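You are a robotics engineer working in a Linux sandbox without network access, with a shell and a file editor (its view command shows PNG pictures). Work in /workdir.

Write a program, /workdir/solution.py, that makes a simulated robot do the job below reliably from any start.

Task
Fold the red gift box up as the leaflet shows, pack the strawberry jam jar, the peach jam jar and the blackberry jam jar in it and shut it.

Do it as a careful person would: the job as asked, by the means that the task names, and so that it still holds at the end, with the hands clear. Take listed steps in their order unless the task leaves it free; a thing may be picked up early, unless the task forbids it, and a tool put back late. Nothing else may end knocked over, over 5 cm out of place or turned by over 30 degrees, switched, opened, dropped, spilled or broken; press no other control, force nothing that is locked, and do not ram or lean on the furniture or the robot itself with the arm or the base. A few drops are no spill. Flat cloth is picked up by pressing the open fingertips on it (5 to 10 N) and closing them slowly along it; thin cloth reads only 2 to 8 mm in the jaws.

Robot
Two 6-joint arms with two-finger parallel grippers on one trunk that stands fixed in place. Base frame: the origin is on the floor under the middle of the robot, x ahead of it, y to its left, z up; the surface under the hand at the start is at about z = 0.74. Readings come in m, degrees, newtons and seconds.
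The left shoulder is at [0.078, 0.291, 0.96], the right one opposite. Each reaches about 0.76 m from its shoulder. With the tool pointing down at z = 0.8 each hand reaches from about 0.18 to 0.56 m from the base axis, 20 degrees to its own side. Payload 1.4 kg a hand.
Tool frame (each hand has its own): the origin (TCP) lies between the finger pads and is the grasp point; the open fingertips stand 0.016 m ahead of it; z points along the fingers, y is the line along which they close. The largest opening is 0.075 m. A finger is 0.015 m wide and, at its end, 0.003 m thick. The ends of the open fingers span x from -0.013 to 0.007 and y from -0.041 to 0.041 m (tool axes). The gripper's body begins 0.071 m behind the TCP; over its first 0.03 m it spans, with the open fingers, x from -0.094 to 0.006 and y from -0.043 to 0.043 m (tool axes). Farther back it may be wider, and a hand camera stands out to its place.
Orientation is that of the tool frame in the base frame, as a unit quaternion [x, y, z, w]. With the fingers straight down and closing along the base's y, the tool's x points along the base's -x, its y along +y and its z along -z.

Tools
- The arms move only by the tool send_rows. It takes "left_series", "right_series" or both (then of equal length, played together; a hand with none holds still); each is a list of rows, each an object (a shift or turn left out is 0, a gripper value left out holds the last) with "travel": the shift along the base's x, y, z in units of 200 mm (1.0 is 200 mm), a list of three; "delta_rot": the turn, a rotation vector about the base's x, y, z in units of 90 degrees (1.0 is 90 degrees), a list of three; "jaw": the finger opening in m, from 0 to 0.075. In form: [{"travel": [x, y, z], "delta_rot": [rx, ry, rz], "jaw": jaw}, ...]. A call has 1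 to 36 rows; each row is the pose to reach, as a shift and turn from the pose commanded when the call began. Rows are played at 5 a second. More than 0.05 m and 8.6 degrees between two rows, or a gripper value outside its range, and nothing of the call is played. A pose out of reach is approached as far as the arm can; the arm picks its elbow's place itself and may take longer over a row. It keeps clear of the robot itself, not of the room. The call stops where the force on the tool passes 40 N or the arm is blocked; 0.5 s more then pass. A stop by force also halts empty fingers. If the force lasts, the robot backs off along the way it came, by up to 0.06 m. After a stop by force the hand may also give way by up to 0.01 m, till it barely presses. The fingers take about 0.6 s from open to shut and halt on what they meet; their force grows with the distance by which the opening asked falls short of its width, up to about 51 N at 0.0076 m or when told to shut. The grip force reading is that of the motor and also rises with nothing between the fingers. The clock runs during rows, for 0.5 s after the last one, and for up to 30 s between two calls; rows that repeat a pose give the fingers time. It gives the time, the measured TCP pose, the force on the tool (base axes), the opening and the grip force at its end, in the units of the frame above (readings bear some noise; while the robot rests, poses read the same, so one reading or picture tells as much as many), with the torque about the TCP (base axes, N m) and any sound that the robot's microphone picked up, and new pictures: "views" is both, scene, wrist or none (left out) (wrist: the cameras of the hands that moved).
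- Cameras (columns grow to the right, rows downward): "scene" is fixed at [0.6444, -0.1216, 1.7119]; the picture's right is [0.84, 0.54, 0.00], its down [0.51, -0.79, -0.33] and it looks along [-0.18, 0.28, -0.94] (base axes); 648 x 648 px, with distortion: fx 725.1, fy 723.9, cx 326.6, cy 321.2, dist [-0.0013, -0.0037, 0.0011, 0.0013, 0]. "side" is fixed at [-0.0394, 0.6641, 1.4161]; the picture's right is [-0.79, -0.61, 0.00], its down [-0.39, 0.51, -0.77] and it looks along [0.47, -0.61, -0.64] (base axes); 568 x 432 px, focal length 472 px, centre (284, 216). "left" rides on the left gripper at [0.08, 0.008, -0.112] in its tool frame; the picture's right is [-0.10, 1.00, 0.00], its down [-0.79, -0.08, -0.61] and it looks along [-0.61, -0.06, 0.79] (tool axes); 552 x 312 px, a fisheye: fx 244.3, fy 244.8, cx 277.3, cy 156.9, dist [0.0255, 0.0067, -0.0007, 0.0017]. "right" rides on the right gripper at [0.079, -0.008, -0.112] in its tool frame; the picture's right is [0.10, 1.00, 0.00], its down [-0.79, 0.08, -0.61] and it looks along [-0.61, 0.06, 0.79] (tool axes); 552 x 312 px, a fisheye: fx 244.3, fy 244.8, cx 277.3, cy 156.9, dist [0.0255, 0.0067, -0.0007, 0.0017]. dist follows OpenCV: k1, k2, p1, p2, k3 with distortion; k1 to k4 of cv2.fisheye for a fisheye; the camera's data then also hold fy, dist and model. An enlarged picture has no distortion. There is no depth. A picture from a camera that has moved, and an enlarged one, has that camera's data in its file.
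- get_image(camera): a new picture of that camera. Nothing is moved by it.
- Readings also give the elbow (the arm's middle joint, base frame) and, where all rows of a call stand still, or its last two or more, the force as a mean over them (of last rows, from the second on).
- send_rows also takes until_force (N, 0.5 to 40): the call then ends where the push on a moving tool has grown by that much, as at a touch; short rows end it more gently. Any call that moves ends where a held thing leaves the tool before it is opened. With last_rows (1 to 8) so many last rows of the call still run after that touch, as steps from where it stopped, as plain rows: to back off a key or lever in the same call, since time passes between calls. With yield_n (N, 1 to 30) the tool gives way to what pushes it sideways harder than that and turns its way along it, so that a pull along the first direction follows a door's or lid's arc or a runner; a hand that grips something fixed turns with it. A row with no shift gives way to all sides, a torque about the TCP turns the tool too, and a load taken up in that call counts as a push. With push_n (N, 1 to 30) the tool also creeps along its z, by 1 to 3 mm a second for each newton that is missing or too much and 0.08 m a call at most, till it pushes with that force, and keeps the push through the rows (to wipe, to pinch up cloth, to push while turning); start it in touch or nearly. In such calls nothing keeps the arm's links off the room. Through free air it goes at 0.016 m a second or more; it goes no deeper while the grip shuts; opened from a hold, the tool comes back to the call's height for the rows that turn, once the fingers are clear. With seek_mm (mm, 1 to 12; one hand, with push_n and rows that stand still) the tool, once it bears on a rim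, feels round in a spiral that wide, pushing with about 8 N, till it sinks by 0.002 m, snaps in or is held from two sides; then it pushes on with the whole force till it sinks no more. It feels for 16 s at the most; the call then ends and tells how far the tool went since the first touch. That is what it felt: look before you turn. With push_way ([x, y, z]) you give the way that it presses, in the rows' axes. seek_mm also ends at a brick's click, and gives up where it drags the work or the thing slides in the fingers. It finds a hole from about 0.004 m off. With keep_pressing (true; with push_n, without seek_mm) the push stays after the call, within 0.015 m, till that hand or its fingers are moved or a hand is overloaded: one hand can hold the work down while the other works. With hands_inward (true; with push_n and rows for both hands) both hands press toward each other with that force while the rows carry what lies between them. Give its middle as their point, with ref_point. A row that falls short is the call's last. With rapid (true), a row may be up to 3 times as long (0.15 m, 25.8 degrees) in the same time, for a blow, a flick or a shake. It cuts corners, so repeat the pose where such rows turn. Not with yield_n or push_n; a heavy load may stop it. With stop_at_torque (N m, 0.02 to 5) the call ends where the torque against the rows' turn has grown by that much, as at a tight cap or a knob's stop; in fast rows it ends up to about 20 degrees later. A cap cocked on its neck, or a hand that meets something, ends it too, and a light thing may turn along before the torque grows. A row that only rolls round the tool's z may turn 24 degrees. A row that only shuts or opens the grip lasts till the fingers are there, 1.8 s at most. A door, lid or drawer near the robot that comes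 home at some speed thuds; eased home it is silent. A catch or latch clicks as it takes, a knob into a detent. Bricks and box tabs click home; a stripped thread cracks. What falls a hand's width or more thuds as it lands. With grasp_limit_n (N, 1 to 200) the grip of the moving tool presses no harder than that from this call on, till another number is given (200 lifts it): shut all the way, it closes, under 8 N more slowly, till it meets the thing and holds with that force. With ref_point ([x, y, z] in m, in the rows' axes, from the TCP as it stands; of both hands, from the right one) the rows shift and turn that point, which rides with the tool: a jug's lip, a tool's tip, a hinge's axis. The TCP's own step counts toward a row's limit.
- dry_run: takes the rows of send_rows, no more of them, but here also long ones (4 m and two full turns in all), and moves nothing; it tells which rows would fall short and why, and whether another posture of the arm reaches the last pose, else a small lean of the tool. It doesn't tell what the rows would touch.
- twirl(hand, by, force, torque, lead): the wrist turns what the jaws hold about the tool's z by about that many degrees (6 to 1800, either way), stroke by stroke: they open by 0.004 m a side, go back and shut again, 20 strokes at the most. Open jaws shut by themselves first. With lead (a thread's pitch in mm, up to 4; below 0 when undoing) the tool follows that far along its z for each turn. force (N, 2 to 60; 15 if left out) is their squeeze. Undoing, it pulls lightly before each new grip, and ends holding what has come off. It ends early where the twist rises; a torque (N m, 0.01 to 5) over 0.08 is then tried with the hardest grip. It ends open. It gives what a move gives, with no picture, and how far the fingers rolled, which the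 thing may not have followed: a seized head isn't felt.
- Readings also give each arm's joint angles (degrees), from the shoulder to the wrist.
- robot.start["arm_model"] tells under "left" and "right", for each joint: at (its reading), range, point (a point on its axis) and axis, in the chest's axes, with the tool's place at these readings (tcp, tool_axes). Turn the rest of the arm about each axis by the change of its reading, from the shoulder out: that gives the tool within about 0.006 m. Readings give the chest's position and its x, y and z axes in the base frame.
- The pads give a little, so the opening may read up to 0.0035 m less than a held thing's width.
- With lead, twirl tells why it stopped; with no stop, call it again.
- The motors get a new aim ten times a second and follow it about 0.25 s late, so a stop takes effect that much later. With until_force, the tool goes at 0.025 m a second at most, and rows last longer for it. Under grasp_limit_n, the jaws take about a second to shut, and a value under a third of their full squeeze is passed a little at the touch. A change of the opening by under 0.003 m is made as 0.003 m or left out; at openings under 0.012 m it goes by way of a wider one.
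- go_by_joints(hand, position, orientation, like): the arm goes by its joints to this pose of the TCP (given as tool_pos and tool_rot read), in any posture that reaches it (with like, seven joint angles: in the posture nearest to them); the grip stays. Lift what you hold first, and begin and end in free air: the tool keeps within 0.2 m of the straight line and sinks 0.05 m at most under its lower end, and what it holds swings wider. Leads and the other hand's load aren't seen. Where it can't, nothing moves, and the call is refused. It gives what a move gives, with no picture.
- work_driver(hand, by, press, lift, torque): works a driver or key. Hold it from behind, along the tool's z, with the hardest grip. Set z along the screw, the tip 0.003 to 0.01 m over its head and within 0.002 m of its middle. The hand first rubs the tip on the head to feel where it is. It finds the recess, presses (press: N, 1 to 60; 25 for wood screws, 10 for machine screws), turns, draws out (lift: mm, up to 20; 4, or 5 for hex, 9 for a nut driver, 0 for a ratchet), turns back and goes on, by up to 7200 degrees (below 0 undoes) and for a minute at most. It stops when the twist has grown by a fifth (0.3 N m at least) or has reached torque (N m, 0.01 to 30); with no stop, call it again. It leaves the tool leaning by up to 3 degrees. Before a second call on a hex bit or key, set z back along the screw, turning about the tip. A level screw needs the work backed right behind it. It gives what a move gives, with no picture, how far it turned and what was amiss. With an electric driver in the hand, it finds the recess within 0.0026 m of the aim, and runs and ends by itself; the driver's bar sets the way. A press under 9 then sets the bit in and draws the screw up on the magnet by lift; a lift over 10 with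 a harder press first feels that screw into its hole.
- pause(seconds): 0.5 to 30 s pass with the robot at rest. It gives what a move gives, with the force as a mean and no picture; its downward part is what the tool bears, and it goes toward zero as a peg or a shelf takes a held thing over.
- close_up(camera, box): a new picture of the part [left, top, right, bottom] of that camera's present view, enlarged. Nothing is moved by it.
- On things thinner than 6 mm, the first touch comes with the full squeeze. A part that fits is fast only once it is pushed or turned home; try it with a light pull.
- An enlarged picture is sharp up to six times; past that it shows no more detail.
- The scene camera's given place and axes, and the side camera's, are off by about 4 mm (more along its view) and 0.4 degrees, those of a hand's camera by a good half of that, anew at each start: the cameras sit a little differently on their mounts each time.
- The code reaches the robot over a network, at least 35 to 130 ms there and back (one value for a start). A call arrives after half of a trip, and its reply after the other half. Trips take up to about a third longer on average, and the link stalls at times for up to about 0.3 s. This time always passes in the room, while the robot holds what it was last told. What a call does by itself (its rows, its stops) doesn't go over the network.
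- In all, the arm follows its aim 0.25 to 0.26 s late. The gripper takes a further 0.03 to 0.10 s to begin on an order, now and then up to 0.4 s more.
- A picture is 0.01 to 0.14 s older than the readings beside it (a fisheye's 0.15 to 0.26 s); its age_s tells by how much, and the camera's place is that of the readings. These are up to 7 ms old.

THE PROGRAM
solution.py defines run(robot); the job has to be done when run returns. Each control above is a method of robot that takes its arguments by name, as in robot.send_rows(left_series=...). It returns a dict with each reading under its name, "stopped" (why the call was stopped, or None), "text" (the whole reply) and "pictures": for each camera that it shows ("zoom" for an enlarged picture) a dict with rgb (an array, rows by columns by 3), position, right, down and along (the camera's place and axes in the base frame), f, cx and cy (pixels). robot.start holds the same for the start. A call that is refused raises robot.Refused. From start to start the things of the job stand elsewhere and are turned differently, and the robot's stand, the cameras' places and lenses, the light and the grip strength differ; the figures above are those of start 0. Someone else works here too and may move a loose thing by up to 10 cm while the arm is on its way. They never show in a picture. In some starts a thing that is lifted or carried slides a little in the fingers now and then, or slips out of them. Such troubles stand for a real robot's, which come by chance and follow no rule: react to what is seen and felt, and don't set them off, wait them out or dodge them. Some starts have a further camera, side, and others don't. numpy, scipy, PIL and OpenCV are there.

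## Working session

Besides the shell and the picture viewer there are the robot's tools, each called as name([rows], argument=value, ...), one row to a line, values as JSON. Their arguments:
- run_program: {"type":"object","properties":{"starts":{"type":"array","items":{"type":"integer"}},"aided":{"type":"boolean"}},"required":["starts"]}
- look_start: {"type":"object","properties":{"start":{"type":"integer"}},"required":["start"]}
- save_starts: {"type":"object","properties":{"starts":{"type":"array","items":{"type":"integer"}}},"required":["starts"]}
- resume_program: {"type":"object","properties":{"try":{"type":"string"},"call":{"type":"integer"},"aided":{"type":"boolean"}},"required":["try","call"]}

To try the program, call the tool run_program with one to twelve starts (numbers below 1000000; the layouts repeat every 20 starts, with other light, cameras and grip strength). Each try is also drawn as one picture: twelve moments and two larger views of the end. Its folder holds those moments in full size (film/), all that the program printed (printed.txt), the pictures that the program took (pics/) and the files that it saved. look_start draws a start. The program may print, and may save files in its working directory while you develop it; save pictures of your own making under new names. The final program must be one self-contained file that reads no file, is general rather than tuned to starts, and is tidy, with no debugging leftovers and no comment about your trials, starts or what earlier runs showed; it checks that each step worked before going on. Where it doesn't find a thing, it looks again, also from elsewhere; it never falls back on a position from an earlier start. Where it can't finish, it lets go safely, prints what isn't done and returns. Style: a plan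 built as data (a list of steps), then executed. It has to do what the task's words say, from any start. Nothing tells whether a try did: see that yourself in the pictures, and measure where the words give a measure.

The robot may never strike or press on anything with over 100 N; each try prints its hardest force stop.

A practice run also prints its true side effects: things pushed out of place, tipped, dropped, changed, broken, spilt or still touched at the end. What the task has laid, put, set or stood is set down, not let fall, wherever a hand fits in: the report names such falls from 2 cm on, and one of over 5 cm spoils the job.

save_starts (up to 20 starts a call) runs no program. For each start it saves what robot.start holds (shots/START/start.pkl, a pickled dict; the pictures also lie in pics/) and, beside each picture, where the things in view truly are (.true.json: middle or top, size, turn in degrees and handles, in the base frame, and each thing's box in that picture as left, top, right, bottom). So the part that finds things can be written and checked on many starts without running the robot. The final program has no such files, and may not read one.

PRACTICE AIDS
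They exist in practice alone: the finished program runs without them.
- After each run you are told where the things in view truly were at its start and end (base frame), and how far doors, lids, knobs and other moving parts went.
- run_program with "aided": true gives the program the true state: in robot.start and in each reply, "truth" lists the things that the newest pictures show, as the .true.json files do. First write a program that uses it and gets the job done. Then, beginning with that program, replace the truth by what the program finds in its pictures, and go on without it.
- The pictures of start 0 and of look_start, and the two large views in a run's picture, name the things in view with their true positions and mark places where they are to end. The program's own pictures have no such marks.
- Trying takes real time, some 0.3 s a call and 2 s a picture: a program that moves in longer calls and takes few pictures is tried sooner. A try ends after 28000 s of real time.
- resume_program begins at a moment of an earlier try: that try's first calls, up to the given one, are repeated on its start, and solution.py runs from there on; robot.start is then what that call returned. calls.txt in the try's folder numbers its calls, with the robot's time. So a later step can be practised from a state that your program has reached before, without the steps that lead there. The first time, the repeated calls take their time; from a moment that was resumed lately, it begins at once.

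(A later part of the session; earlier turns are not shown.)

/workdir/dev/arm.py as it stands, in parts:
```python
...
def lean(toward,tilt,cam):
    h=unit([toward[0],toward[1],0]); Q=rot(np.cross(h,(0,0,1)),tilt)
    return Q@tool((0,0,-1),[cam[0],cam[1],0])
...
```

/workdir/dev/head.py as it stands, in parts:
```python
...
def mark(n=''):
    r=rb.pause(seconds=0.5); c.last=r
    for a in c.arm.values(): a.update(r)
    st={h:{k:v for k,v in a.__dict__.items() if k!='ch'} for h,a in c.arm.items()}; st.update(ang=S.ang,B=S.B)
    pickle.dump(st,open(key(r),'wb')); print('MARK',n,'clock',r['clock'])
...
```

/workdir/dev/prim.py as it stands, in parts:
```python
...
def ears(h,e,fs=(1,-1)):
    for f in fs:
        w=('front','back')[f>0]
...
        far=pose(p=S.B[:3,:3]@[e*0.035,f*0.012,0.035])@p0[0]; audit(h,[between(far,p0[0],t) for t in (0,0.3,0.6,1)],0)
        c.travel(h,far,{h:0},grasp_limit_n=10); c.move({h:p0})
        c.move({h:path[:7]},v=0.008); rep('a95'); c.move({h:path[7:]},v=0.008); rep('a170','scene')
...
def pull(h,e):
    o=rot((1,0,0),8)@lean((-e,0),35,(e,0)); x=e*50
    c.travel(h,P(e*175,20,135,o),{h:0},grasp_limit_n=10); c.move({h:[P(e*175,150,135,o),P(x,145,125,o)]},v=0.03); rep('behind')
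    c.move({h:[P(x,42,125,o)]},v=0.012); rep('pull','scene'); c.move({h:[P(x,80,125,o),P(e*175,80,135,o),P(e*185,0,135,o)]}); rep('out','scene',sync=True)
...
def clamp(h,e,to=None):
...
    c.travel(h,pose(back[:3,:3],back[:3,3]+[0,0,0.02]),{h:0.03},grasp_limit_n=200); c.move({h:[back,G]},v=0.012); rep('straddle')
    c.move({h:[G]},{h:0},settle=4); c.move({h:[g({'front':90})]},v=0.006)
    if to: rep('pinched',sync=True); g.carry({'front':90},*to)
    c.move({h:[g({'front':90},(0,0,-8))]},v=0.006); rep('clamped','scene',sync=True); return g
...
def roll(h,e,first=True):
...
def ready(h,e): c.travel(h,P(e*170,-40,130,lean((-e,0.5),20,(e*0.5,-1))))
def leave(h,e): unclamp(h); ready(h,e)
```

```bash
cd /workdir; cat dev/head.py dev/prim.py
```

```text
class S: pass
def setup(robot):
    global c,L,R,rb
    rb=robot; c=Ctl(robot,pickle.load(open('/workdir/shots/10/start.pkl','rb'))); cal=pickle.load(open('/workdir/dev/cal10.pkl','rb'))
    for h in cal: c.arm[h].cal=cal[h]
    L,R=c.arm['left'],c.arm['right']; S.ang={n:0 for n in PANELS}; S.k=0; S.B=None
    if robot.start['clock']>0:
        import os; f=key(robot.start); f=f if os.path.exists(f) else '/workdir/dev/state/%.1f.pkl'%robot.start['clock']
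        st=pickle.load(open(f,'rb'))
        for h in c.arm: c.arm[h].__dict__.update(st[h])
        S.ang=st['ang']; S.B=st['B']
    else: see(robot.start['truth']); S.B=S.now
def key(r): return '/workdir/dev/state/%.1f_%.0f.pkl'%(r['clock'],sum(r['left_joint angles'])+sum(r['right_joint angles']))
def mark(n=''):
    r=rb.pause(seconds=0.5); c.last=r
    for a in c.arm.values(): a.update(r)
    st={h:{k:v for k,v in a.__dict__.items() if k!='ch'} for h,a in c.arm.items()}; st.update(ang=S.ang,B=S.B)
    pickle.dump(st,open(key(r),'wb')); print('MARK',n,'clock',r['clock'])
def see(t):
    S.ang.update({TN[k]:v for k,v in angles(t).items()})
    b=[x for x in t if x['name']=='red gift box']
    if b: S.now=boxT(t); S.z=(round((b[0]['centre'][2]-TABLE)*1e3),b[0]['tilt'])
def P(x,y,z,o,F=None,pt=TIP):
    T=at(apply(S.B,np.array([x,y,z])/1000),S.B[:3,:3]@o,pt)
    if F is None: return T
    F=S.B[:3,:3]@np.array(F,float); return T,np.r_[F,np.cross(T[:3,:3]@pt,F)]
def rep(n,pic=None,pt=TIP,sync=False):
    r=c.last; old=dict(S.ang)
    for cam in (pic or '').split():
        r2=rb.get_image(camera=cam); cv2.imwrite(f'p{S.k:02d}_{n}_{cam}.png',r2['pictures'][cam]['rgb'][:,:,::-1]); see(r2['truth'])
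    if not pic: see(r['truth'])
    S.k+=1; D=inv(S.B)@S.now; i=lambda v:','.join('%.0f'%x for x in v)
    print(n,*[f"{h[0]}({i(apply(inv(S.now)@c.arm[h].T,pt if h==c.moved[0] else TIP)*1e3)}) F({i(S.B[:3,:3].T@r[h+'_wrist_force'])}) g{r[h+'_finger_gap']*1e3:.1f}" for h in c.moved],*[f'{k}={v:.1f}' for k,v in S.ang.items() if abs(v-old.get(k,0))>0.4],'box',i([*D[:2,3]*1e3,np.degrees(np.arctan2(D[1,0],D[0,0])),*S.z]),r.get('sound') or r.get('heard') or '')
    if sync: S.B=S.now
def zoom(n,h,pt,half=26):
    p=rb.start['pictures'].get(h) or pickle.load(open('/workdir/shots/10/start.pkl','rb'))['pictures'][h]; u=project(p,pt,c.arm[h].mount)[0]
    if hasattr(rb,'close_up'):
        z=rb.close_up(camera=h,box=[int(u[0]-half),int(u[1]-half),int(u[0]+half),int(u[1]+half)])['pictures']['zoom']
        cv2.imwrite(f'z{S.k:02d}_{n}.png',z['rgb'][:,:,::-1])
def check(h,G,gap,ang=None,skip=()):
    a=c.arm[h]; G=G[0] if isinstance(G,tuple) else G; q=a.ch.posture(G); e=a.ch.margin(q)<0
    d=clearance(apply(G,hand_points(gap)),S.ang if ang is None else ang,S.B,skip)
    print('  check',h,q is not None and q.round(),'MISS' if e>1e-3 else '',{k:round(v*1e3) for k,v in d.items() if v<0.012},'xmin %.2f'%apply(G,hand_points(gap))[:,0].min())

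from scipy.spatial.distance import cdist
def body(h,G,gap):
    a=c.arm[h]; q=a.ch.posture(G)
    if q is None: return None
    T,J,A=a.ch.fk(q,True); H=apply(G,hand_points(gap)[::2]); K=np.vstack([np.linspace(u,v,8) for u,v in zip([J[1],J[2],J[3],J[4]],[J[2],J[3],J[4],J[5]])])
    return np.vstack([H,K]),np.r_[np.zeros(len(H)),np.full(len(K),0.04)],q
def audit(h,path,gap,other=None,angs=None,skip=()):
    o='left' if h=='right' else 'right'; O=body(o,c.arm[o].aim if other is None else other[0],c.arm[o].jaw if other is None else other[1]); w={}
    for i,G in enumerate(path):
        G=G[0] if isinstance(G,tuple) else G; g=gap[i] if np.ndim(gap) else gap; b=body(h,G,g)
        if b is None: print('  check',h,i,'unreachable'); continue
        X,r,q=b; d=clearance(X[r==0],{**S.ang,**(angs[i] if angs else {})},S.B,skip); d['joints']=c.arm[h].ch.margin(q)/1e3
        d['arms']=(cdist(X,O[0])-r[:,None]-O[1]).min(); d['mount']=(np.hypot(np.maximum(X[:,0]-0.15,0),np.maximum(X[:,2]-0.93,0))-r)[:-32].min()
        for k,v in d.items():
            if v<w.get(k,(1,))[0]: w[k]=(v,i)
    print('  check',h,{k:(round(v*1e3),i) for k,(v,i) in w.items() if v<0.008 or k in('arms','joints','mount')})
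def run(robot):
    setup(robot)
    try: main()
    except SystemError: print('ABORT')
def fpt(o,d,gap,out=0):
    """tool point at the tip of the finger that lies toward box direction d"""
    return np.array([0,np.sign(o[:,1]@[d[0],d[1],0])*(gap/2+out),0.016])
def local(h,pt,panel):
    return (apply(inv(frames(S.ang,S.now)[panel])@c.arm[h].T,pt)*1e3).round(1)
def Q(h,xy,out,cam,gap,roll,panel,squeeze=10,press=15,w=3,l0=-3.2,pics=False,psi=0):
    """finger 1's pad at xy; finger 2 toward out"""
    a=c.arm[h]; o=lambda ln:rot(np.cross((*out,0),(0,0,1)),ln)@lean(-np.array(cam),psi,cam); inn=-np.array(out); Fz=(0,0,-press)
    fpt=lambda o,d,gap:np.array([0.006*(psi>0),np.sign(o[:,1]@[d[0],d[1],0])*gap/2,0.016]); pt=fpt(o(0),inn,gap)
    z=lambda n:0
    c.travel(h,P(*xy,70,o(l0),pt=pt),{h:gap},grasp_limit_n=200)
    c.move({h:[P(*xy,8,o(l0),pt=pt)]},jaw={h:gap},v=0.02); c.servo(h)
    G=P(*xy,4,o(l0),pt=pt)
    c.move({h:[G,(G,P(*xy,4,o(l0),Fz,pt*[1,l0>-1,1])[1])]},v=0.002); rep('press',pt=pt)
    c.move({h:[(a.aim,a.W)]},jaw={h:0},settle=4,grasp_limit_n=7)
    c.move({h:[(a.aim,a.W)]},jaw={h:0},settle=2,grasp_limit_n=squeeze)
    pt=fpt(o(0),inn,c.last[h+'_finger_gap']); rep('squeeze',pt=pt)
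    if c.last[h+'_finger_gap']<0.04: roll=(0,); print('Q MISSED')
    xy=apply(inv(S.B)@a.T,pt)[:2]*1e3; z('sq')
    for r in roll:
        g=c.last[h+'_finger_gap']
        c.move({h:[P(*xy,4+2*np.sin(np.radians(r)),o(r),Fz,pt)]},w=w); rep(f"roll{r} S{c.last[h+'_grasp_force']}",pt=pt); z(f'r{r}')
        if c.last[h+'_finger_gap']<g-0.008: break
    pt=fpt(o(0),inn,0.075)
    c.move({h:[P(*xy,8,o(r),pt=pt)]},jaw={h:0.075},settle=4,v=0.003); pass
    return o,pt,xy
def hold(h,xy,toward,tilt,cam,gap=0.05,press=15,via=80):
    o=lean(toward,tilt,cam); z=4+6*abs(o[2,0])+3*abs(o[2,1])
    c.travel(h,P(*xy,via,o),{h:gap}); c.move({h:[P(*xy,z+4,o)]}); c.move({h:[P(*xy,z,o),P(*xy,z,o,(0,0,-press))]},v=0.003)
def on(panel,xyz,ang):
    T=frames({**S.ang,**ang})[panel]; return apply(T,np.array(xyz)/1000)*1e3,T[:3,2]
def face(panel,ang):
    """hinge point, direction along the panel (away from hinge), inner normal: box frame, mm"""
    _,p,ax,_=PANELS[panel]; T=frames({**S.ang,**ang})[panel]
    return apply(T,np.array([*p,1.5])/1000)*1e3,T[:3,:3]@np.cross((0,0,1),(*ax,0)),T[:3,2]
def hook(e,u,n,o,lap):
    """fingertip place that bears on a panel with edge e; o tool axes"""
    d=-o[:,2]; k=np.cross(u,n); d=unit(d-k*(d@k))
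    return e-1.5*n-lap*(d if d@n>0 else u)
def up(h,dz,jaw=None,**kw):
    a=c.arm[h]; c.move({h:[pose(a.aim[:3,:3],a.aim[:3,3]+[0,0,dz])]},jaw={h:jaw} if jaw is not None else {},**kw)
def drag(h,x,y,yaw,cam=(-1,0),px=-80,press=10):
    o=lean((1,0),0,cam); F=(0,0,-press); B0=S.B; B1=pose(rot((0,0,1),yaw),(x,y,TABLE))
    c.travel(h,P(px,0,70,o),{h:0.075}); c.move({h:[P(px,0,8,o)]}); c.move({h:[P(px,0,3,o),P(px,0,3,o,F)]},v=0.003); rep('dragpress')
    path=[]
    for S.B in steps(B0,B1,0.012,4): path.append(P(px,0,3,o,F))
    for i in range(0,len(path),8): c.move({h:path[i:i+8]}); rep('dragged')
    c.move({h:[P(px,0,3,o)]}); up(h,0.07); rep('lifted','scene',sync=True)
def park(h):
    s=1 if h=='left' else -1; c.travel(h,pose(lean((1,0),0,(-1,0)),(0.3,s*0.42,0.97)))
LEN={'front':57.6,'tuck':50.6,'innerL':55.3,'innerR':55.3}
def total(panel,ang): return ang.get(panel,0)+total(PANELS[panel][0],ang) if panel else 0
class Grip:
    """a pinch on a flap: s along the crease (box axis), r from it; upright is the hand when the flap stands"""
    def __init__(g,h,panel,s,upright): g.h,g.panel,g.s,g.r,g.up=h,panel,s,LEN[panel]-7,upright; g.ax=np.array([*PANELS[panel][2],0.])
    def __call__(g,ang,F=None,r=None,theta=None,off=0):
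        A={**{k:0 for k in S.ang},**ang}; p,u,n=face(g.panel,A); th=total(g.panel,A) if theta is None else theta
        return P(*(p+abs(g.ax)*g.s+u*(g.r if r is None else r)+n*off),rot(g.ax,th-90)@g.up,F,np.zeros(3))
    def take(g,rest,theta=40,gap=0.02):
        h=g.h; L=LEN[g.panel]; A={g.panel:rest}; G=g(A,theta=theta,off=1.3); back=G@pose(p=(0,0,-0.045))
        c.travel(h,pose(back[:3,:3],back[:3,3]+[0,0,0.03]),{h:gap},grasp_limit_n=200); c.move({h:[back,G@pose(p=(0,0,-0.035))]}); c.servo(h); c.move({h:[G]},v=0.008); rep('straddle')
        c.move({h:[g({g.panel:theta-3},theta=theta)]},jaw={h:0.012},v=0.005); rep('lifted')
        c.move({h:[g({g.panel:theta})]},jaw={h:0},grasp_limit_n=30,settle=5); rep('pinch')
    def carry(g,ang,x,y,yaw,dz=0.003):
        B0=S.B; B1=pose(rot((0,0,1),yaw),(x,y,TABLE)); path=[]
        for B in [B0]+steps(B0,B1,0.015,5): S.B=pose(p=(0,0,dz))@B; path.append(g(ang))
        S.B=B1; c.move({g.h:path+[g(ang)]}); rep('carried')
    def release(g,ang,gap=0.02,by=0.05):
        h=g.h; c.move({h:[g(ang)]}); c.move({h:[g(ang)]},jaw={h:gap},grasp_limit_n=200,settle=3); c.move({h:[g(ang)@pose(p=(0,0,-by))]}); rep('released','scene',sync=True)
SIDE={-1:'L',1:'R'}
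def ear_path(e,f,angles,wall=None,rho=31,r=27):
    """e: side, f: -1 front / +1 back"""
    n='ear_'+'fb'[f>0]+SIDE[e]; out=[]; A=[]; D=lambda a:np.array([-e*np.cos(np.radians(a)),np.sin(np.radians(a))])
    for a in angles:
        w=wall or (np.interp(a,[0,40,90,130,165],[80,88,80,64,56]) if f>0 else 88)
        ang={n:a,('front','back')[f>0]:w}; rho=np.interp(a,[70,130],[23,31]); p,nn=on(n,(e*(87.4+rho),f*(46.6+r),1.5),ang)
        az,cam,ln=(np.interp(a,[0,20,50,80,120,170],v) for v in ([15,28,40,45,48,48],[275,283,295,295,270,245],[57,57,55,55,55,53])) if f>0 else (np.interp(a,[90,160],[5,-22]),*((185,45) if e>0 else (355,30)))
        out.append(P(*(p-nn*np.interp(a,[110,170],[5,2]) if a>0 else p+[0,f*(38 if f>0 else 22),2]),lean(D(az),ln,D(cam)))); A.append(ang)
    return out,A
def ears(h,e,fs=(1,-1)):
    for f in fs:
        w=('front','back')[f>0]
        p0,_=ear_path(e,f,(0,),S.ang[w]); path,A=ear_path(e,f,np.linspace(5,175 if f>0 else 192,12))
        far=pose(p=S.B[:3,:3]@[e*0.035,f*0.012,0.035])@p0[0]; audit(h,[between(far,p0[0],t) for t in (0,0.3,0.6,1)],0)
        c.travel(h,far,{h:0},grasp_limit_n=10); c.move({h:p0})
        c.move({h:path[:7]},v=0.008); rep('a95'); c.move({h:path[7:]},v=0.008); rep('a170','scene')
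        o=S.B[:3,:3].T@path[-1][:3,:3]; c.move({h:[P(e*66,f*14,38,o),P(e*76,f*4,66,o),P(e*130,0,90,o)]}); rep('out','scene',sync=True)
def pull(h,e):
    o=rot((1,0,0),8)@lean((-e,0),35,(e,0)); x=e*50
    c.travel(h,P(e*175,20,135,o),{h:0},grasp_limit_n=10); c.move({h:[P(e*175,150,135,o),P(x,145,125,o)]},v=0.03); rep('behind')
    c.move({h:[P(x,42,125,o)]},v=0.012); rep('pull','scene'); c.move({h:[P(x,80,125,o),P(e*175,80,135,o),P(e*185,0,135,o)]}); rep('out','scene',sync=True)
def roll_pose(e,outer,fold,ln,gap,lap=20,off=0,psi=30,pad=False,top=None,y=0):
    n='inner'+SIDE[e]; top=np.interp(fold,[20,55,140,180],[0,10,14,90]) if top is None else top
    ang={'outer'+SIDE[e]:outer,'top'+SIDE[e]:top,n:fold-top}; p,u,nn=face(n,ang); o=rot((0,e,0),ln)@lean((0,1),psi,(0,-1))
    d=np.array([e*np.sin(np.radians(ln)),0,np.cos(np.radians(ln))]); k=np.array([e*d[2],0,-e*d[0]]); edge=p+u*58-1.5*nn
    back=d-0.17*k; th=outer+fold
    tip=edge-lap*back+2.5*k if back@nn>0 else edge-lap*u+k*np.interp(th,[110,150],[2.5,0])
    if pad: tip=edge-lap*(d if d@nn>0 else u)
    return P(*(tip+off*k+[0,y,0]),o,pt=fpt(o,(e if pad else -e,0),gap)),ang,tip,o
def deep(e,outer,theta,gap,rad=59,psi=15,y=-15,off=0):
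    o=rot((0,e,0),90-theta)@lean((0,1),psi,(0,-1)); p,u,n=face('outer'+SIDE[e],{'outer'+SIDE[e]:outer}); t=np.radians(theta)
    pt=fpt(o,(e,0),gap)+[0.006,0,0]
    return P(*(p+58.5*u+[0,y,0]+(rad-58.5)*np.array([e*np.cos(t),0,np.sin(t)])+(1.5+off)*np.array([e*np.sin(t),0,-np.cos(t)])),o,pt=pt),pt
def roll_gap(e,ang,tip,ln):
    d=np.array([e*np.sin(np.radians(ln)),0,np.cos(np.radians(ln))]); k=np.array([e*d[2],0,-e*d[0]]); p,u,n=face('outer'+SIDE[e],ang)
    X=p+np.linspace(0,60,61)[:,None]*u-1.5*n-tip; X=X[X@d>0]
    return (X@k).max()/1000 if len(X) else 0.06
def prop(e,outer,ln,gap,lap,psi=30,y=-5):
    """outer fingertip on the outer wall, lap below its top"""
    o=rot((0,e,0),ln)@lean((0,1),psi,(0,-1)); p,u,n=face('outer'+SIDE[e],{'outer'+SIDE[e]:outer}); d=np.array([e*np.sin(np.radians(ln)),0,np.cos(np.radians(ln))])
    pt=fpt(o,(e,0),gap)+[0.006,0,0]
    return P(*(p+59*u-1.5*n-lap*(d if d@n>0 else u)+[0,y,0]),o,pt=pt),pt
def clamp(h,e,to=None):
    g=Grip(h,'front',e*60,lean((-e,0),32,(e,0))); g.r=46; a=S.ang['front']; G=g({'front':a}); back=G@pose(p=(0,0,-0.06))
    c.travel(h,pose(back[:3,:3],back[:3,3]+[0,0,0.02]),{h:0.03},grasp_limit_n=200); c.move({h:[back,G]},v=0.012); rep('straddle')
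    c.move({h:[G]},{h:0},settle=4); c.move({h:[g({'front':90})]},v=0.006)
    if to: rep('pinched',sync=True); g.carry({'front':90},*to)
    c.move({h:[g({'front':90},(0,0,-8))]},v=0.006); rep('clamped','scene',sync=True); return g
def unclamp(h):
    a=c.arm[h]; G=a.T; c.move({h:[G]}); c.move({h:[G]},{h:0.03},grasp_limit_n=200,settle=3); c.move({h:[G@pose(p=(0,0,-0.06))]}); rep('unclamped')
def roll(h,e,first=True):
    g=0.06; K=dict(pad=True,psi=15,y=-12); k='left' if h=='right' else 'right'
    G,_,tip,o=roll_pose(e,0,20,32,g,lap=16,off=5,**K); po=fpt(o,(e,0),g)
    c.travel(h,G@pose(p=(0,0,-0.05)),{h:g},grasp_limit_n=200); c.move({h:[G@pose(p=(0,0,-0.02))]}); c.servo(h); c.move({h:[G]},v=0.008); rep('under',pt=po)
    path=[roll_pose(e,b,np.interp(b,[0,6],[32,55]),32,g,lap=np.interp(b,[0,15],[17,22]),**K)[0] for b in (0,3,6,15,25,40,55,70)]
    c.move({h:path},v=0.01); rep('b70',pt=po)
    G,po=deep(e,42,50,g,rad=80,off=3); c.move({h:[roll_pose(e,45,35,35,g,lap=30,**K)[0],G,deep(e,42,50,g,off=2)[0]]},v=0.008)
    for g in (0.034,0.008): G,po=deep(e,42,48,g,off=1); c.move({h:[G]},{h:g},v=0.012)
    c.servo(h); G,po=deep(e,42,46,0.003); c.move({h:[G]},{h:0},settle=4); rep('pinch',pt=po)
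    c.move({h:[deep(e,b,t,0.003)[0] for b,t in ((33,65),(20,85),(8,100),(2,106),(0,112))]},w=4,v=0.006); rep('creased',pt=po)
    c.move({h:[deep(e,30,92,0.003)[0]]},w=5,v=0.008)
    G,po=prop(e,28,5,0.03,3,15,-15); c.move({h:[G]},{h:0.03}); rep('open',pt=po)
    g=0.075; G,po=prop(e,30,25,g,11,22,-10); c.move({h:[G]},{h:g},v=0.015); rep('wide',pt=po)
    c.move({h:[prop(e,b,l,g,9,30,-10)[0] for b,l in ((40,38),(55,46),(70,46),(80,46),(87,46))]},v=0.008); rep('b87',pt=po)
    for g,l,lap,psi in ((0.06,44,10,30),(0.047,40,11,30),(0.046,25,12,30),(0.043,10,14,30),(0.038,0,20,30),(0.03,0,28,30),(0.02,0,33,30)):
        G,po=prop(e,89,l,g,lap,psi,-10); c.move({h:[G]},{h:g},v=0.006,settle=2)
    rep('g20',pt=po); G,po=prop(e,90,0,0.009,36,30,-10)
    c.move({h:[prop(e,97,-7,0.009,36,30,-10)[0]]},{h:0},v=0.004); rep('rock',pt=po); c.move({h:[G]},v=0.004); rep('hard',pt=po); mark()
    c.move({h:[G]},{h:0},grasp_limit_n=6,settle=3); rep('light',pt=po)
    for F in (7,10,13):
        F=np.array([0,0,-F]); c.move({h:[(G,np.r_[F,np.cross(G[:3,:3]@po,F)])]},settle=2); rep('press',pt=po)
        if c.last.get('heard'): break
    a=c.arm[h]; G=a.T; c.move({h:[G]},v=0.01); c.move({h:[G]},{h:0.025},grasp_limit_n=200,settle=3); rep('open'); c.move({h:[G@pose(p=(0,0,-0.08))]})
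    rep('out','scene',sync=True); mark()
def away(h,e):
    a=c.arm[h]; c.move({h:[a.aim,pose(a.aim[:3,:3],a.aim[:3,3]+[0,0,0.09])]}); c.move({h:[pose(a.aim[:3,:3],a.aim[:3,3]+S.B[:3,0]*e*0.1)]})
def crease_inner(h,e):
    o,pt,xy=Q(h,(e*151,-5),(e,0),(0,-1),0.072,(52,),'inner'+SIDE[e],psi=27)
    c.move({h:[P(e*165,-5,40,o(45),pt=pt),P(e*165,-10,90,o(20),pt=pt),P(e*150,-10,130,o(0),pt=pt)]}); rep('up','scene',sync=True)
def ready(h,e): c.travel(h,P(e*170,-40,130,lean((-e,0.5),20,(e*0.5,-1))))
def leave(h,e): unclamp(h); ready(h,e)
```

```bash
cd /workdir; cat dev/push.py dev/dry.py dev/mk.sh; for i in 13 14 16 17 29 30 31; do echo "--- e$i"; cat dev/e$i.py; done; cat dev/an/an2.py dev/an/cal.py; ls dev/an; cat /tmp/off.py
```

```text
MIDDLE=np.array([0,0.045]); GYRATION=0.135
EDGES=[((s*x/1000,y/1000),(s*nx,ny)) for s in (-1,1) for x,y,nx,ny in ((185,-42.1,0,1),(185,42.1,0,-1),(211,22,-1,0),(211,-22,-1,0),(129.4,-66,-1,0),(129.4,66,-1,0),
    (74.6,207,-1,0),(100,180.1,-0.33,-0.94),(30,245.2,0,-1),(10,245.2,0,-1),(28,-104.2,0,1),(55,-104.2,0,1),(82,-104.2,0,1))]
def turn(v,a): return np.stack([v[...,0]*np.cos(a)-v[...,1]*np.sin(a),v[...,0]*np.sin(a)+v[...,1]*np.cos(a)],-1)
def push_table(step=0.015,n=12):
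    rows=[]
    for p,nrm in EDGES:
        for off in (0,):
            d=turn(np.array(nrm,float),np.radians(off)); r=p-MIDDLE; w=(r[0]*d[1]-r[1]*d[0])/GYRATION**2
            k=step/np.linalg.norm(d+w*np.array([-r[1],r[0]])); v=(d-w*np.array([-MIDDLE[1],MIDDLE[0]]))*k; a=w*k*np.arange(n+1)
            xy=np.vstack([[0,0],np.cumsum(turn(v,(a[:-1]+a[1:])/2),0)]); rows.append((p,nrm,np.c_[xy,a]))
    return [np.array(x) for x in zip(*rows)]
PUSH_AT,PUSH_WAY,PUSH_MOVE=push_table()
def plan_pushes(now,goal,blank_ok,finger_ok,depth=4,beam=40):
    cost=lambda s:np.hypot(np.linalg.norm(s[...,:2]-goal[:2],axis=-1),(s[...,2]-goal[2])*0.15)
    floor=min(0,blank_ok(now))-0.002; states=np.array([now]); plans=[[]]; best=(cost(states)[0],[])
    for level in range(depth):
        s=states[:,None,None]; N=np.concatenate([s[...,:2]+turn(PUSH_MOVE[None,...,:2],s[...,2]),s[...,2:]+PUSH_MOVE[None,...,2:]],-1)
        ok=np.logical_and.accumulate((blank_ok(N)>floor)&finger_ok(N[...,:2]+turn((PUSH_AT-0.015*PUSH_WAY)[None,:,None],N[...,2])),-1)
        C=np.where(ok,cost(N),9); C[...,0]=9; keep=[]; seen=set()
        for i in zip(*np.unravel_index(np.argsort(C,None)[:2000],C.shape)):
            cell=tuple((N[i]/[0.025,0.025,0.15]).round())
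            if C[i]<9 and cell not in seen and len(keep)<beam: seen.add(cell); keep.append(i)
        if not keep: break
        states=np.array([N[i] for i in keep]); plans=[plans[i[0]]+[i[1:]] for i in keep]
        if C[keep[0]]+0.008*(level+1)<best[0]: best=(C[keep[0]]+0.008*(level+1),plans[0])
    return best
def flat(B): return np.array([*B[:2,3],np.arctan2(B[1,0],B[0,0])])
def lift(s): return pose(rot((0,0,1),np.degrees(s[2])),(*s[:2],TABLE))
def push(h,i,n,press=3):
    p,d=PUSH_AT[i]*1e3,PUSH_WAY[i]; B0=S.B; ch=c.arm[h].ch; F=(0,0,-press)
    def path(o):
        out=[]
        for m in PUSH_MOVE[i][:n+1]: S.B=B0@pose(rot((0,0,1),np.degrees(m[2])),(*m[:2],0)); out.append(P(*(p-3*d),0.5,o))
        S.B=B0; return out
    o=max((lean(d,0,(s*d[1],-s*d[0])) for s in (1,-1)),key=lambda o:min(ch.margin(ch.posture(G)) for G in path(o)))
    c.travel(h,P(*(p-12*d),50,o),{h:0},grasp_limit_n=10); c.move({h:[P(*(p-12*d),5,o)]}); c.move({h:[P(*(p-12*d),0.5,o)]},v=0.003); rep('down')
    c.move({h:path(o)},v=0.008,settle=3); S.B=B0@pose(rot((0,0,1),np.degrees(PUSH_MOVE[i][n][2])),(*PUSH_MOVE[i][n][:2],0)); rep('pushed')
    c.move({h:[P(*(p-8*d),3,o),P(*(p-8*d),50,o)]}); rep('lifted','scene',sync=True)
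def shove(h,x,y,yaw):
    HULL=OUT[cv2.convexHull(OUT.astype('f4'),returnPoints=False)[:,0]]
    def blank_ok(N):
        X=N[...,None,:2]+turn(HULL,N[...,None,2]); return np.min([0.61-X[...,0].max(-1),X[...,1].min(-1)+0.15,N[...,0]-0.28],0)
    finger_ok=lambda X:(X[...,0]>0.23)&(np.linalg.norm(X-[0.06,0.3],axis=-1)<0.48)
    for k in range(7):
        e,plan=plan_pushes(flat(S.B),np.array([x,y,np.radians(yaw)]),blank_ok,finger_ok); print('check plan',flat(S.B),round(e,3),[(PUSH_AT[i],n) for i,n in plan])
        if not plan: break
        push(h,*plan[0])
# offline dry run of solution.py: ideal robot, catches IK and python errors.  usage: dry.py [clock]
import sys,os,pickle,numpy as np,io,contextlib
os.chdir('/tmp'); G={}; exec(open('/workdir/solution.py').read(),G)
st=pickle.load(open('/workdir/shots/10/start.pkl','rb')); st['truth']=[dict(name='red gift box',centre=[0.349,0.135,0.741],yaw=-94,tilt=0)]
if len(sys.argv)>1:
    import glob; st['clock']=float(sys.argv[1]); f=sorted(glob.glob('/workdir/dev/state/%s[._]*pkl'%sys.argv[1]),key=os.path.getmtime)[-1]; k0=G['key']; G['key']=lambda r:f if r['clock']>0 else '/tmp/dry.pkl'
else: G['key']=lambda r:'/tmp/dry.pkl'
from scipy.spatial.transform import Rotation as Rot
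class Rb:
    start=st; Refused=Exception; n=0
    def r(s):
        r=dict(st,stopped=None,clock=-1.0,truth=[])
        G['S'].now=G['S'].B; G['S'].z=(0,0)
        for h,a in G['c'].arm.items():
            T=a.ch.fk(a.goal); r[h+'_tool_pos']=T[:3,3]; r[h+'_tool_rot']=Rot.from_matrix(T[:3,:3]).as_quat(); r[h+'_joint angles']=np.insert(a.goal,2,0)
            if a.jaw>0: s.__dict__[h]=a.jaw
            r[h+'_finger_gap']=max(a.jaw,s.__dict__.get(h,0)-0.004 if s.__dict__.get(h,0)>0.055 else 0.002)
        return r
    def send_rows(s,**k): s.n+=1; return s.r()
    def pause(s,**k): return s.r()
    def get_image(s,camera): return dict(pictures={camera:st['pictures'][camera]},truth=[])
G['Arm'].update=lambda s,r:setattr(s,'q',s.goal)
HP=G['hand_points'](0.03)[::7]; play0=G['Ctl'].play
def play(s,P,**kw):
    w={}
    for h,seq in P.items():
        a=s.arm[h]; oth=s.arm['left' if h=='right' else 'right']; O=G['body'](oth.side,oth.aim,oth.jaw)
        for x in seq[::2]:
            T,J,A=a.ch.fk(x[1],True); X=np.vstack([G['apply'](T,HP),J[3:]]); r=np.r_[np.zeros(len(HP)),[.04]*3]
            d={'mount':(np.hypot(np.maximum(X[:,0]-0.155,0),np.maximum(X[:,2]-0.91,0))-r).min()*1e3-28,'shoulder':np.hypot(np.linalg.norm(X[:len(HP),:2]-a.ch.pt[0][:2],axis=1),np.maximum(X[:len(HP),2]-1.05,0)).min()*1e3-100,'joint':a.ch.margin(x[1])-5}
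            if len(P)==1 and O is not None:
                b=G['body'](h,T,a.jaw)
                if b is not None: d['arms']=(G['cdist'](b[0],O[0])-b[1][:,None]-O[1]).min()*1e3-28
            for k,v in d.items():
                if v<min(0,w.get(h+k,0)): w[h+k]=round(v)
    if w: print('check tight before report',G['S'].k,w)
    return play0(s,P,**kw)
G['Ctl'].play=play
o=io.StringIO(); rb=Rb()
try:
    with contextlib.redirect_stdout(o): G['run'](rb)
    if 'ABORT' in o.getvalue(): print('\n'.join(l[:100] for l in o.getvalue().split('\n')[-5:]))
    print('dry ok, calls',rb.n); print('\n'.join(l for l in o.getvalue().split('\n') if 'check' in l or 'ABORT' in l or 'IK' in l))
except BaseException as e:
    import traceback; print('\n'.join(o.getvalue().split('\n')[-4:])); print(traceback.format_exc()[-500:])
cd /workdir; cat dev/lib.py dev/box.py dev/arm.py dev/head.py dev/prim.py dev/push.py dev/$1.py > solution.py
--- e13
def main():
    h='left'; out=(0,-1); cam=(-1,0)
    park('right'); shove(h,0.375,0.22,-5); mark()
    c.travel(h,P(-25,-75,60,lean(out,0,cam)))
    o,pt,xy=Q(h,(-25,-42),out,cam,0.068,(12,27,42,55),'front',l0=-3.2)
    mark()
    c.move({h:[P(-25,-60,50,o(30),pt=pt)]})
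    o=lambda l,psi=25:rot((-1,0,0),l)@lean((1,0),psi,cam)
    def grip(a,r=35,z=1.5,F=None,rel=90,pt=TIP):
        p,n=on('front',(-25,-46.6-r,z),{'front':a}); return P(*p,o(a-rel),F,pt)
    c.move({h:[P(-25,-115,60,o(-30)),grip(40,62),grip(40)]},jaw={h:0.03},v=0.01); rep('straddle')
    c.move({h:[grip(40)]},jaw={h:0},grasp_limit_n=30,settle=5); rep('pinch','left',sync=True); mark()
    for a0,a in ((45,70),(75,100),(105,125),(130,145)):
        c.move({h:[grip(b,F=(0,0,-6)) for b in np.arange(a0,a+1,5)]},w=4); rep(f'to{a}',sync=True)
    mark()
    for g,rel in ((0.008,100),(0.014,112),(0.02,125),(0.03,145)):
        pt=fpt(o(0),out,g); c.move({h:[grip(148,z=0,pt=pt,rel=rel,F=(0,0,-5))]},jaw={h:g},grasp_limit_n=200); rep('opened',pt=pt)
    for a in (155,160,165):
        c.move({h:[grip(a,z=0,rel=a,pt=pt,F=(0,0,-6))]},v=0.002,settle=3); rep(f'push{a}',pt=pt)
    c.move({h:[grip(a,z=0,rel=a,pt=pt,r=40) for a in (150,130,120,110)]+[grip(100,z=0,rel=100,pt=pt,r=70)]},jaw={h:0.05}); up(h,0.05); rep('free','scene'); mark()
--- e14
def main():
    h='left'; cam=(-1,0)
    g=Grip(h,'front',30,lean((1,0),25,cam)); c.move({h:[P(-25,-60,70,lean((0,-1),30,cam))]}); g.take(S.ang['front'])
    for a0,a1 in ((40,70),(70,100),(100,125),(125,146)):
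        c.move({h:[g({'front':a},(0,0,-4)) for a in np.linspace(a0,a1,7)]},w=4); rep(f'to{a1}')
    c.move({h:[g({'front':a}) for a in range(135,79,-5)]},w=4); rep('back')
    g.carry({'front':82},0.385,0.16,-24); g.release({'front':84}); mark()
    c.travel(h,P(30,215,70,lean((0,1),0,cam)))
    o,pt,xy=Q(h,(30,190),(0,1),cam,0.062,(55,),'tuck')
    c.move({h:[P(30,200,50,o(30),pt=pt)]}); rep('up',sync=True)
    hold('right',(172,12),(0,1),42,(0,-1),0.03,16); rep('hold'); mark()
    g=Grip(h,'tuck',25,lean((1,0),40,cam)); g.take(S.ang['tuck'])
    A=lambda a:{'back':a,'lid':np.interp(a,[0,15,100,143],[0,11,9,0]),'tuck':np.interp(a,[0,15,60,100,143],[40,30,30,12,8])}
    for a0,a1 in ((0,20),(20,50),(50,80),(80,102)):
        c.move({h:[g(A(a)) for a in np.linspace(a0,a1,8)]},w=4); rep(f'to{a1}')
    mark(); c.move({h:[g(A(104),(0,0,-5))]}); rep('bear')
    a=R.aim; c.move({'right':[a,a@pose(p=(0,0,-0.08))]}); park('right'); c.moved=[h]; rep('alone')
    for a0,a1 in ((104,115),(115,125),(125,135),(135,143),(143,150)):
        c.move({h:[g(A(a),(0,0,-4)) for a in np.linspace(a0,a1,6)]},w=4); rep(f'to{a1}')
    c.move({h:[g(A(a)) for a in np.linspace(143,105,6)]+[g({'back':82,'tuck':25})]},w=4); rep('back','scene'); mark()
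    g.carry({'back':82,'tuck':25},0.37,0.12,-85); g.release({'back':82,'tuck':25}); mark()
--- e16
def main():
    h='left'; cam=(-1,0)
    c.travel(h,P(8,215,70,lean((0,1),0,cam)))
    o,pt,xy=Q(h,(8,190),(0,1),cam,0.062,(55,),'tuck')
    c.move({h:[P(8,200,50,o(30),pt=pt)]}); rep('up',sync=True)
    hold('right',(80,7),(0,1),38,(-1,0),0.0,11); rep('hold'); mark()
    g=Grip(h,'tuck',8,lean((1,0),42,cam)); g.take(S.ang['tuck'])
    A=lambda a:{'back':a,'lid':np.interp(a,[0,15,100,143],[0,11,6,0]),'tuck':np.interp(a,[0,15,50,100,143],[40,30,25,5,8])}
    for a0,a1 in ((0,20),(20,50),(50,80),(80,102)):
        c.move({h:[g(A(a)) for a in np.linspace(a0,a1,8)]},w=4); rep(f'to{a1}')
    mark(); c.move({h:[g(A(104),(0,0,-5))]}); rep('bear')
    a=R.aim; c.move({'right':[a,a@pose(p=(0,0,-0.08))]}); park('right'); c.moved=[h]; rep('alone')
    for a0,a1 in ((104,115),(115,125),(125,135),(135,143),(143,150)):
        c.move({h:[g(A(a),(0,0,-4)) for a in np.linspace(a0,a1,6)]},w=4); rep(f'to{a1}')
    c.move({h:[g(A(a)) for a in np.linspace(143,105,6)]+[g({'back':82,'tuck':25})]},w=4); rep('back','scene'); mark()
    g.carry({'back':82,'tuck':25},0.37,0.12,-85); g.release({'back':82,'tuck':25}); mark()
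--- e17
def ears(h,e):
    for f,ln,az in ((1,55,25),(-1,48,5)):
        d=np.array([-e*np.cos(np.radians(az)),np.sin(np.radians(az))]); o=lean(d,ln,-d); w=('front','back')[f>0]
        p0,_=ear_path(e,f,(0,),S.ang[w],o,0.042,rho=34); path,A=ear_path(e,f,np.arange(10,146,15),80,o,0.042,rho=32)
        far=p0[0]@pose(p=(0,0,-0.05))
        c.travel(h,far,{h:0.042},grasp_limit_n=200); c.move({h:p0}); rep('behind')
        c.move({h:path[:3]},v=0.008); rep('a40'); c.move({h:path[3:6]},v=0.008); rep('a85'); c.move({h:path[6:]},v=0.008); rep('a145')
        c.move({h:[P(e*120,0,35,o)]}); c.move({h:[P(e*165,0,75,o)]}); rep('out','scene',sync=True)
def main():
    h='left'; up(h,0.04)
    for e in (-1,1):
        o,pt,xy=Q(h,(e*151,-5),(e,0),(0,-1),0.072,(52,),'inner'+SIDE[e],psi=27)
        c.move({h:[P(e*165,-5,40,o(45),pt=pt),P(e*165,-10,90,o(20),pt=pt)]}); rep('up','scene',sync=True)
        c.move({h:[P(e*150,-10,130,o(0),pt=pt)]})
    c.move({h:[P(-150,-10,130,o(0),pt=pt),P(-200,-10,130,lean((1,0),30,(-1,0)))]}); mark()
    d=unit([-0.4,1]); hold('right',(55,0),d,35,-d,0.042,11,via=100); rep('hold'); mark()
    ears(h,-1); mark()
--- e29
def main():
    ears('left',-1); pull('left',-1); mark(); roll('left',-1); mark()
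--- e30
def main():
    up('left',0.04); clamp('left',-1,(0.375,0.225,-90)); mark(); ears('right',1); leave('left',-1); mark(); clamp('right',1); ears('left',-1); leave('right',1); park('right'); mark()
    crease_inner('left',1); crease_inner('left',-1); mark()
--- e31
def main():
    clamp('right',1,(0.39,0.22,-81)); ears('left',-1); leave('right',1); park('right'); mark()
    crease_inner('left',1); crease_inner('left',-1); mark()
import sys; sys.path.insert(0,'/workdir/dev')
from lib import *
start,log=pickle.load(open('/workdir/runs/004_start10/log.pkl','rb'))
print(log[2][3]['taken'],log[2][3]['text'])
B=boxT(start['truth'])
P,D=outline_samples(); Pw=apply(B,P); Dw=D@B[:3,:3].T; Nw=np.cross([0,0,1],Dw)  # outward (outline is clockwise)
def fit(p):
    im=cv2.GaussianBlur(p['rgb'].astype('f4'),(0,0),0.7)
    T0=camT(p); T=T0.copy()
    for rng in [30,20,12,6,3,3]:
        u=project(p,Pw,T); t=project(p,Pw+Dw*1e-3,T)-u; t/=np.linalg.norm(t,axis=1)[:,None]; n=np.c_[-t[:,1],t[:,0]]
        n*=np.sign(np.sum(n*(project(p,Pw+Nw*1e-3,T)-u),1))[:,None]
        s=np.arange(-rng-3,rng+3.01,0.5); S=(u[:,None]+n[:,None]*s[None,:,None]).astype('f4')
        c=cv2.remap(im,S[...,0],S[...,1],cv2.INTER_LINEAR)
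        red=(c[...,0]-c[...,1])/(c[...,0]+c[...,1]+10); tab=(c[...,1]-c[...,2])/(c[...,1]+c[...,2]+10)
        a=c[:,:-12]; b=c[:,12:]; G=c[...,1]
        ok=(red[:,:-12]>0.25)&(red[:,12:]<0.2)&(tab[:,12:]>0.04)&(b[...,1]>1.4*a[...,1])
        g=(G[:,7:-5]-G[:,5:-7])/(b[...,1]+5)
        sc=np.where(ok,g*(1-0.3*abs(s[6:-6])/rng),0); k=sc.argmax(1); I=np.arange(len(k))
        good=(sc[I,k]>0.08)&(k>0)&(k<sc.shape[1]-1)&(((Pw-T[:3,3])@T[:3,2])>0.01)
        k=np.clip(k,1,sc.shape[1]-2)
        d=s[6:-6][k]+0.25*(g[I,k-1]-g[I,k+1])/np.minimum(g[I,k-1]-2*g[I,k]+g[I,k+1],-1e-6)
        good&=abs(d-s[6:-6][k])<1
        if good.sum()<30: return None
        m=(u+n*d[:,None])[good]; ng=n[good]
        f=lambda x: np.sum((project(p,Pw[good],T0@twist(x))-m)*ng,1)
        E=inv(T0)@T
        x,res,cov=gauss_newton(f,np.r_[E[:3,3],rvec(E[:3,:3])],rng/5,[.01]*3+[.06]*3); T=T0@twist(x)
    return T,good.sum(),np.median(abs(res)),np.sqrt(np.diag(cov)),m
out=[];k=0
np.set_printoptions(precision=1,suppress=True,linewidth=200)
for i,(h,kind,C,r,p) in enumerate(log):
    if kind!='pic': continue
    rr=log[i-1][3]; o=fit(p)
    if o is None: continue
    T,n,med,sd,m=o; Tr=readT(rr,h); Tt=T@inv(camT(p))@Tr
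    if k%3==0: print(h,n,round(med,2),'dp',(Tt[:3,3]-Tr[:3,3])*1e3,'drot',np.degrees(rvec(Tt[:3,:3]@Tr[:3,:3].T)),'sd',sd[:3]*1e3)
    out.append((h,C,rr,Tt,n,med,sd,inv(Tr)@camT(p)))
    if k%8==0:
        im=cv2.resize(p['rgb'][:,:,::-1],None,fx=2,fy=2)
        for u in project(p,Pw,T): cv2.circle(im,tuple((u*2+.5).astype(int)),1,(0,255,0),-1)
        cv2.imwrite(f'/tmp/f{k//8}.png',im)
    k+=1
pickle.dump(out,open('/tmp/fit10.pkl','wb')); print(len(out)); np.set_printoptions(precision=4); print(out[0][-1],out[-1][-1])
import sys; sys.path.insert(0,'/workdir/dev')
exec(open('/workdir/dev/lib.py').read()); exec(open('/workdir/dev/arm.py').read())
import pickle
start,log=pickle.load(open('/workdir/runs/004_start10/log.pkl','rb')); start['pictures']=pickle.load(open('/workdir/shots/10/start.pkl','rb'))['pictures']
out=pickle.load(open('/tmp/fit10.pkl','rb')); cal={}
for h in ('left','right'):
    a=Arm(start,h); O=[]
    for _,C,r,Tt,n,med,sd,M in [o for o in out if o[0]==h]:
        q=a.ch.ik(readT(r,h),readq(r,h))[0]; d=a.ch.ik(C,q)[0]-q
        if q[1]>0: O.append((q,np.clip(d/0.6,-1,1)*(abs(d).max()<4),Tt))
    def f(c):
        return np.concatenate([np.r_[(T:=a.true(q,d,c))[:3,3]-G[:3,3],0.15*rvec(T[:3,:3]@G[:3,:3].T)] for q,d,G in O])
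    x,res,cov=gauss_newton(f,a.cal,0.001,PRIOR); print(h,res.reshape(-1,6).std(0)*1e3,'\n',x); cal[h]=x
pickle.dump(cal,open('/workdir/dev/cal10.pkl','wb'))
an.py
an2.py
an3.py
an4.py
an5.py
cal.py
feas.py
import os; os.chdir('/tmp')
G={}; exec(open('/workdir/solution.py').read(),G); globals().update(G)
st=pickle.load(open('/workdir/shots/10/start.pkl','rb')); st['truth']=[dict(name='red gift box',centre=[0.349,0.135,0.741],yaw=-94,tilt=0)]
class Rb: start=st
setup(Rb()); globals().update(G)
def gap2(GL,GR,gl=0.003,gr=0.06):
    a=body('left',GL,gl); b=body('right',GR,gr)
    if a is None or b is None: return -99
    return round(1e3*(cdist(a[0],b[0])-a[1][:,None]-b[1]).min())
def mg(h,T): ch=c.arm[h].ch; return round(ch.margin(ch.posture(T)))
def cl(T,gap,ang,skip=()): return {k:round(v*1e3) for k,v in clearance(apply(T,hand_points(gap)),ang,S.B,skip).items() if v<0.008}
```

View /workdir/start0/pics/000_scene.png

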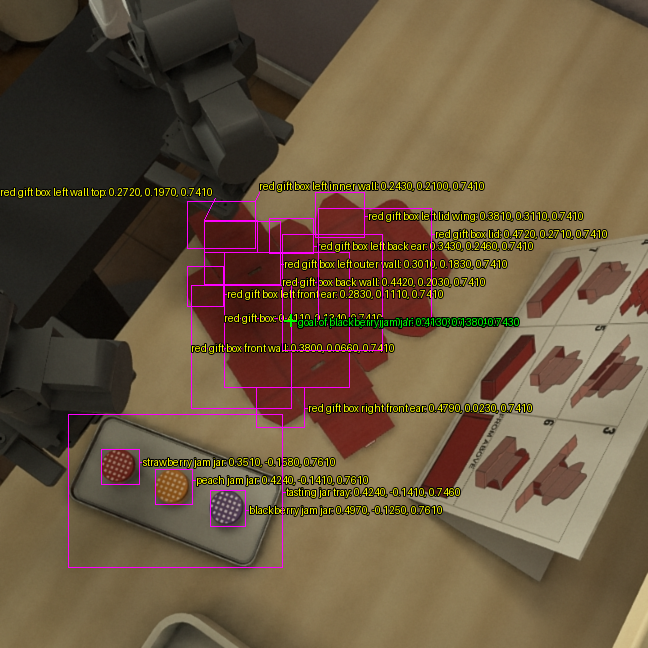

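```bash
cd /workdir; ls runs/063_start10; cat runs/063_start10/printed.txt; ls /tmp/*.png | head -50; ls
```

```text
calls.txt
film
film.png
p03_clamped_scene.png
p05_a170_scene.png
p06_out_scene.png
p08_a170_scene.png
p09_out_scene.png
p14_up_scene.png
p18_up_scene.png
pics
printed.txt
solution.py
straddle r(54,-55,31) F(6,-1,2) g30.0 back=62.4 box -2,1,-1,1,0 
pinched r(53,-48,35) F(5,-4,0) g2.6 front=87.3 back=63.1 box -2,8,-1,3,1 
carried r(54,-47,33) F(-0,0,3) g2.6 front=88.1 back=63.8 box -2,6,-1,2,0 
clamped r(54,-48,32) F(1,0,8) g2.6 box -2,6,-1,1,0 
  check left {'joints': (25, 0), 'arms': (183, 3), 'mount': (186, 3)}
a95 l(-97,35,34) F(-4,2,-2) g0.0 back=86.6 ear_bL=73.1 box -0,-1,1,1,0 
a170 l(-60,58,25) F(-1,-5,4) g0.0 back=48.4 ear_bL=172.0 box -0,-1,1,1,0 
out l(-132,0,88) F(1,-0,-3) g0.0 ear_bL=91.8 box -0,-1,1,1,0 
  check left {'joints': (43, 3), 'arms': (113, 3), 'mount': (62, 0)}
a95 l(-99,-47,23) F(-5,-7,3) g0.0 front=88.4 back=61.1 ear_fL=31.3 box 5,5,-3,1,0 
a170 l(-74,-68,22) F(-4,3,-1) g0.0 ear_fL=25.1 box 10,7,-3,1,0 
out l(-141,-28,86) F(2,-4,0) g0.0 front=87.1 box 12,16,-4,1,0 
unclamped r(84,-52,80) F(-4,4,-1) g29.7 front=75.3 ear_fR=88.1 box 1,-1,-0,1,0 
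MARK  clock 370.9
press l(147,-5,6) F(-3,-2,18) g71.9 back=63.8 lid=-0.1 ear_bR=82.7 box 6,8,-4,1,0 
squeeze l(150,-4,5) F(-3,-2,18) g64.4 topR=0.8 box 9,7,-4,2,0 
roll52 S0.0 l(132,-9,-17) F(2,2,10) g0.0 front=61.2 ear_fR=163.3 topR=0.3 box 11,6,-5,2,0 
up l(180,4,132) F(-5,-4,-1) g74.9 front=60.1 back=65.2 ear_fR=92.3 ear_bR=80.4 box 7,13,-7,1,0 
press l(-154,-4,4) F(1,-1,20) g71.9 wingL=-0.6 box 0,0,-0,1,0 
squeeze l(-154,-4,4) F(0,-2,18) g59.1 topL=-0.5 innerL=0.6 box -6,1,-0,2,0 
roll52 S10.0 l(-156,-1,10) F(-1,-5,20) g41.6 back=64.8 ear_bL=101.3 topL=1.5 innerL=53.2 box -5,2,-0,2,0 
up l(-182,-3,132) F(3,-3,-1) g74.9 back=63.8 ear_bL=91.9 innerL=22.1 box -5,4,2,1,0 
MARK  clock 434.0
/tmp/a.png
/tmp/b.png
/tmp/f0.png
/tmp/f1.png
/tmp/f2.png
/tmp/f3.png
/tmp/f4.png
/tmp/f5.png
/tmp/f6.png
/tmp/f7.png
/tmp/f8.png
/tmp/ha.png
/tmp/hb.png
/tmp/lay.png
/tmp/m.png
/tmp/m0.png
/tmp/m10.png
/tmp/p01_clamped_scene.png
/tmp/p01_out_scene.png
/tmp/p01_pushed_scene.png
/tmp/p02_a170_scene.png
/tmp/p02_lifted_scene.png
/tmp/p02_out_scene.png
/tmp/p02_released_scene.png
/tmp/p03_a170_scene.png
/tmp/p03_clamped_scene.png
/tmp/p03_out_scene.png
/tmp/p04_a170_scene.png
/tmp/p04_lifted_scene.png
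/tmp/p04_out_scene.png
/tmp/p04_pushed_scene.png
/tmp/p04_up_scene.png
/tmp/p05_a170_scene.png
/tmp/p05_lifted_scene.png
/tmp/p05_out_right.png
/tmp/p05_out_scene.png
/tmp/p05_up_scene.png
/tmp/p05_upright_scene.png
/tmp/p06_a170_scene.png
/tmp/p06_out_scene.png
/tmp/p07_back_scene.png
/tmp/p07_out_scene.png
/tmp/p07_wait_scene.png
/tmp/p08_a170_scene.png
/tmp/p08_lifted_scene.png
/tmp/p08_off_scene.png
/tmp/p08_out_scene.png
/tmp/p08_out_side.png
/tmp/p08_pic_side.png
/tmp/p09_off_scene.png
dev
pics
runs
shots
solution.py
start0
```

```bash
cd /workdir; python3 - <<'E'
s=open('dev/prim.py').read()
s=s.replace("lean(D(az),ln,D(cam)))); A.append(ang)","lean(D(az),ln,D(cam)),nn*np.interp(a,[0,5,20,150,175],[0,1,2.3,2.3,1]) if a>0 else None)); A.append(ang)")
s=s.replace("rho=np.interp(a,[70,130],[23,31])","rho=np.interp(a,[70,130],[26,31])")
s=s.replace("np.linspace(5,175 if f>0 else 192,12)","np.linspace(5,172 if f>0 else 182,12)")
s=s.replace("path[-1][:3,:3]; c.move","path[-1][0][:3,:3]; c.move")
open('dev/prim.py','w').write(s)
E
cat > dev/e32.py <<'E'
def main():
    ears('left',-1); pull('left',-1); mark(); roll('left',-1)
    ready('left',-1); leave('right',1); clamp('left',-1); mark(); roll('right',1); mark()
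E
sh dev/mk.sh e32; python3 dev/dry.py 444.5
```

```text
dry ok, calls 83
  check left {'joints': (31, 0), 'arms': (180, 3), 'mount': (200, 3)}
  check left {'joints': (36, 3), 'arms': (109, 3), 'mount': (85, 0)}
check tight before report 17 {'leftarms': -4}
check tight before report 18 {'leftarms': -1}
check tight before report 35 {'rightarms': -2}
check tight before report 36 {'rightarms': -20}
check tight before report 37 {'rightarms': -12}
check tight before report 38 {'rightarms': -2}
check tight before report 39 {'rightarms': -2}
check tight before report 40 {'rightarms': -1}
check tight before report 41 {'rightarms': -2}
check tight before report 42 {'rightarms': -3}
```

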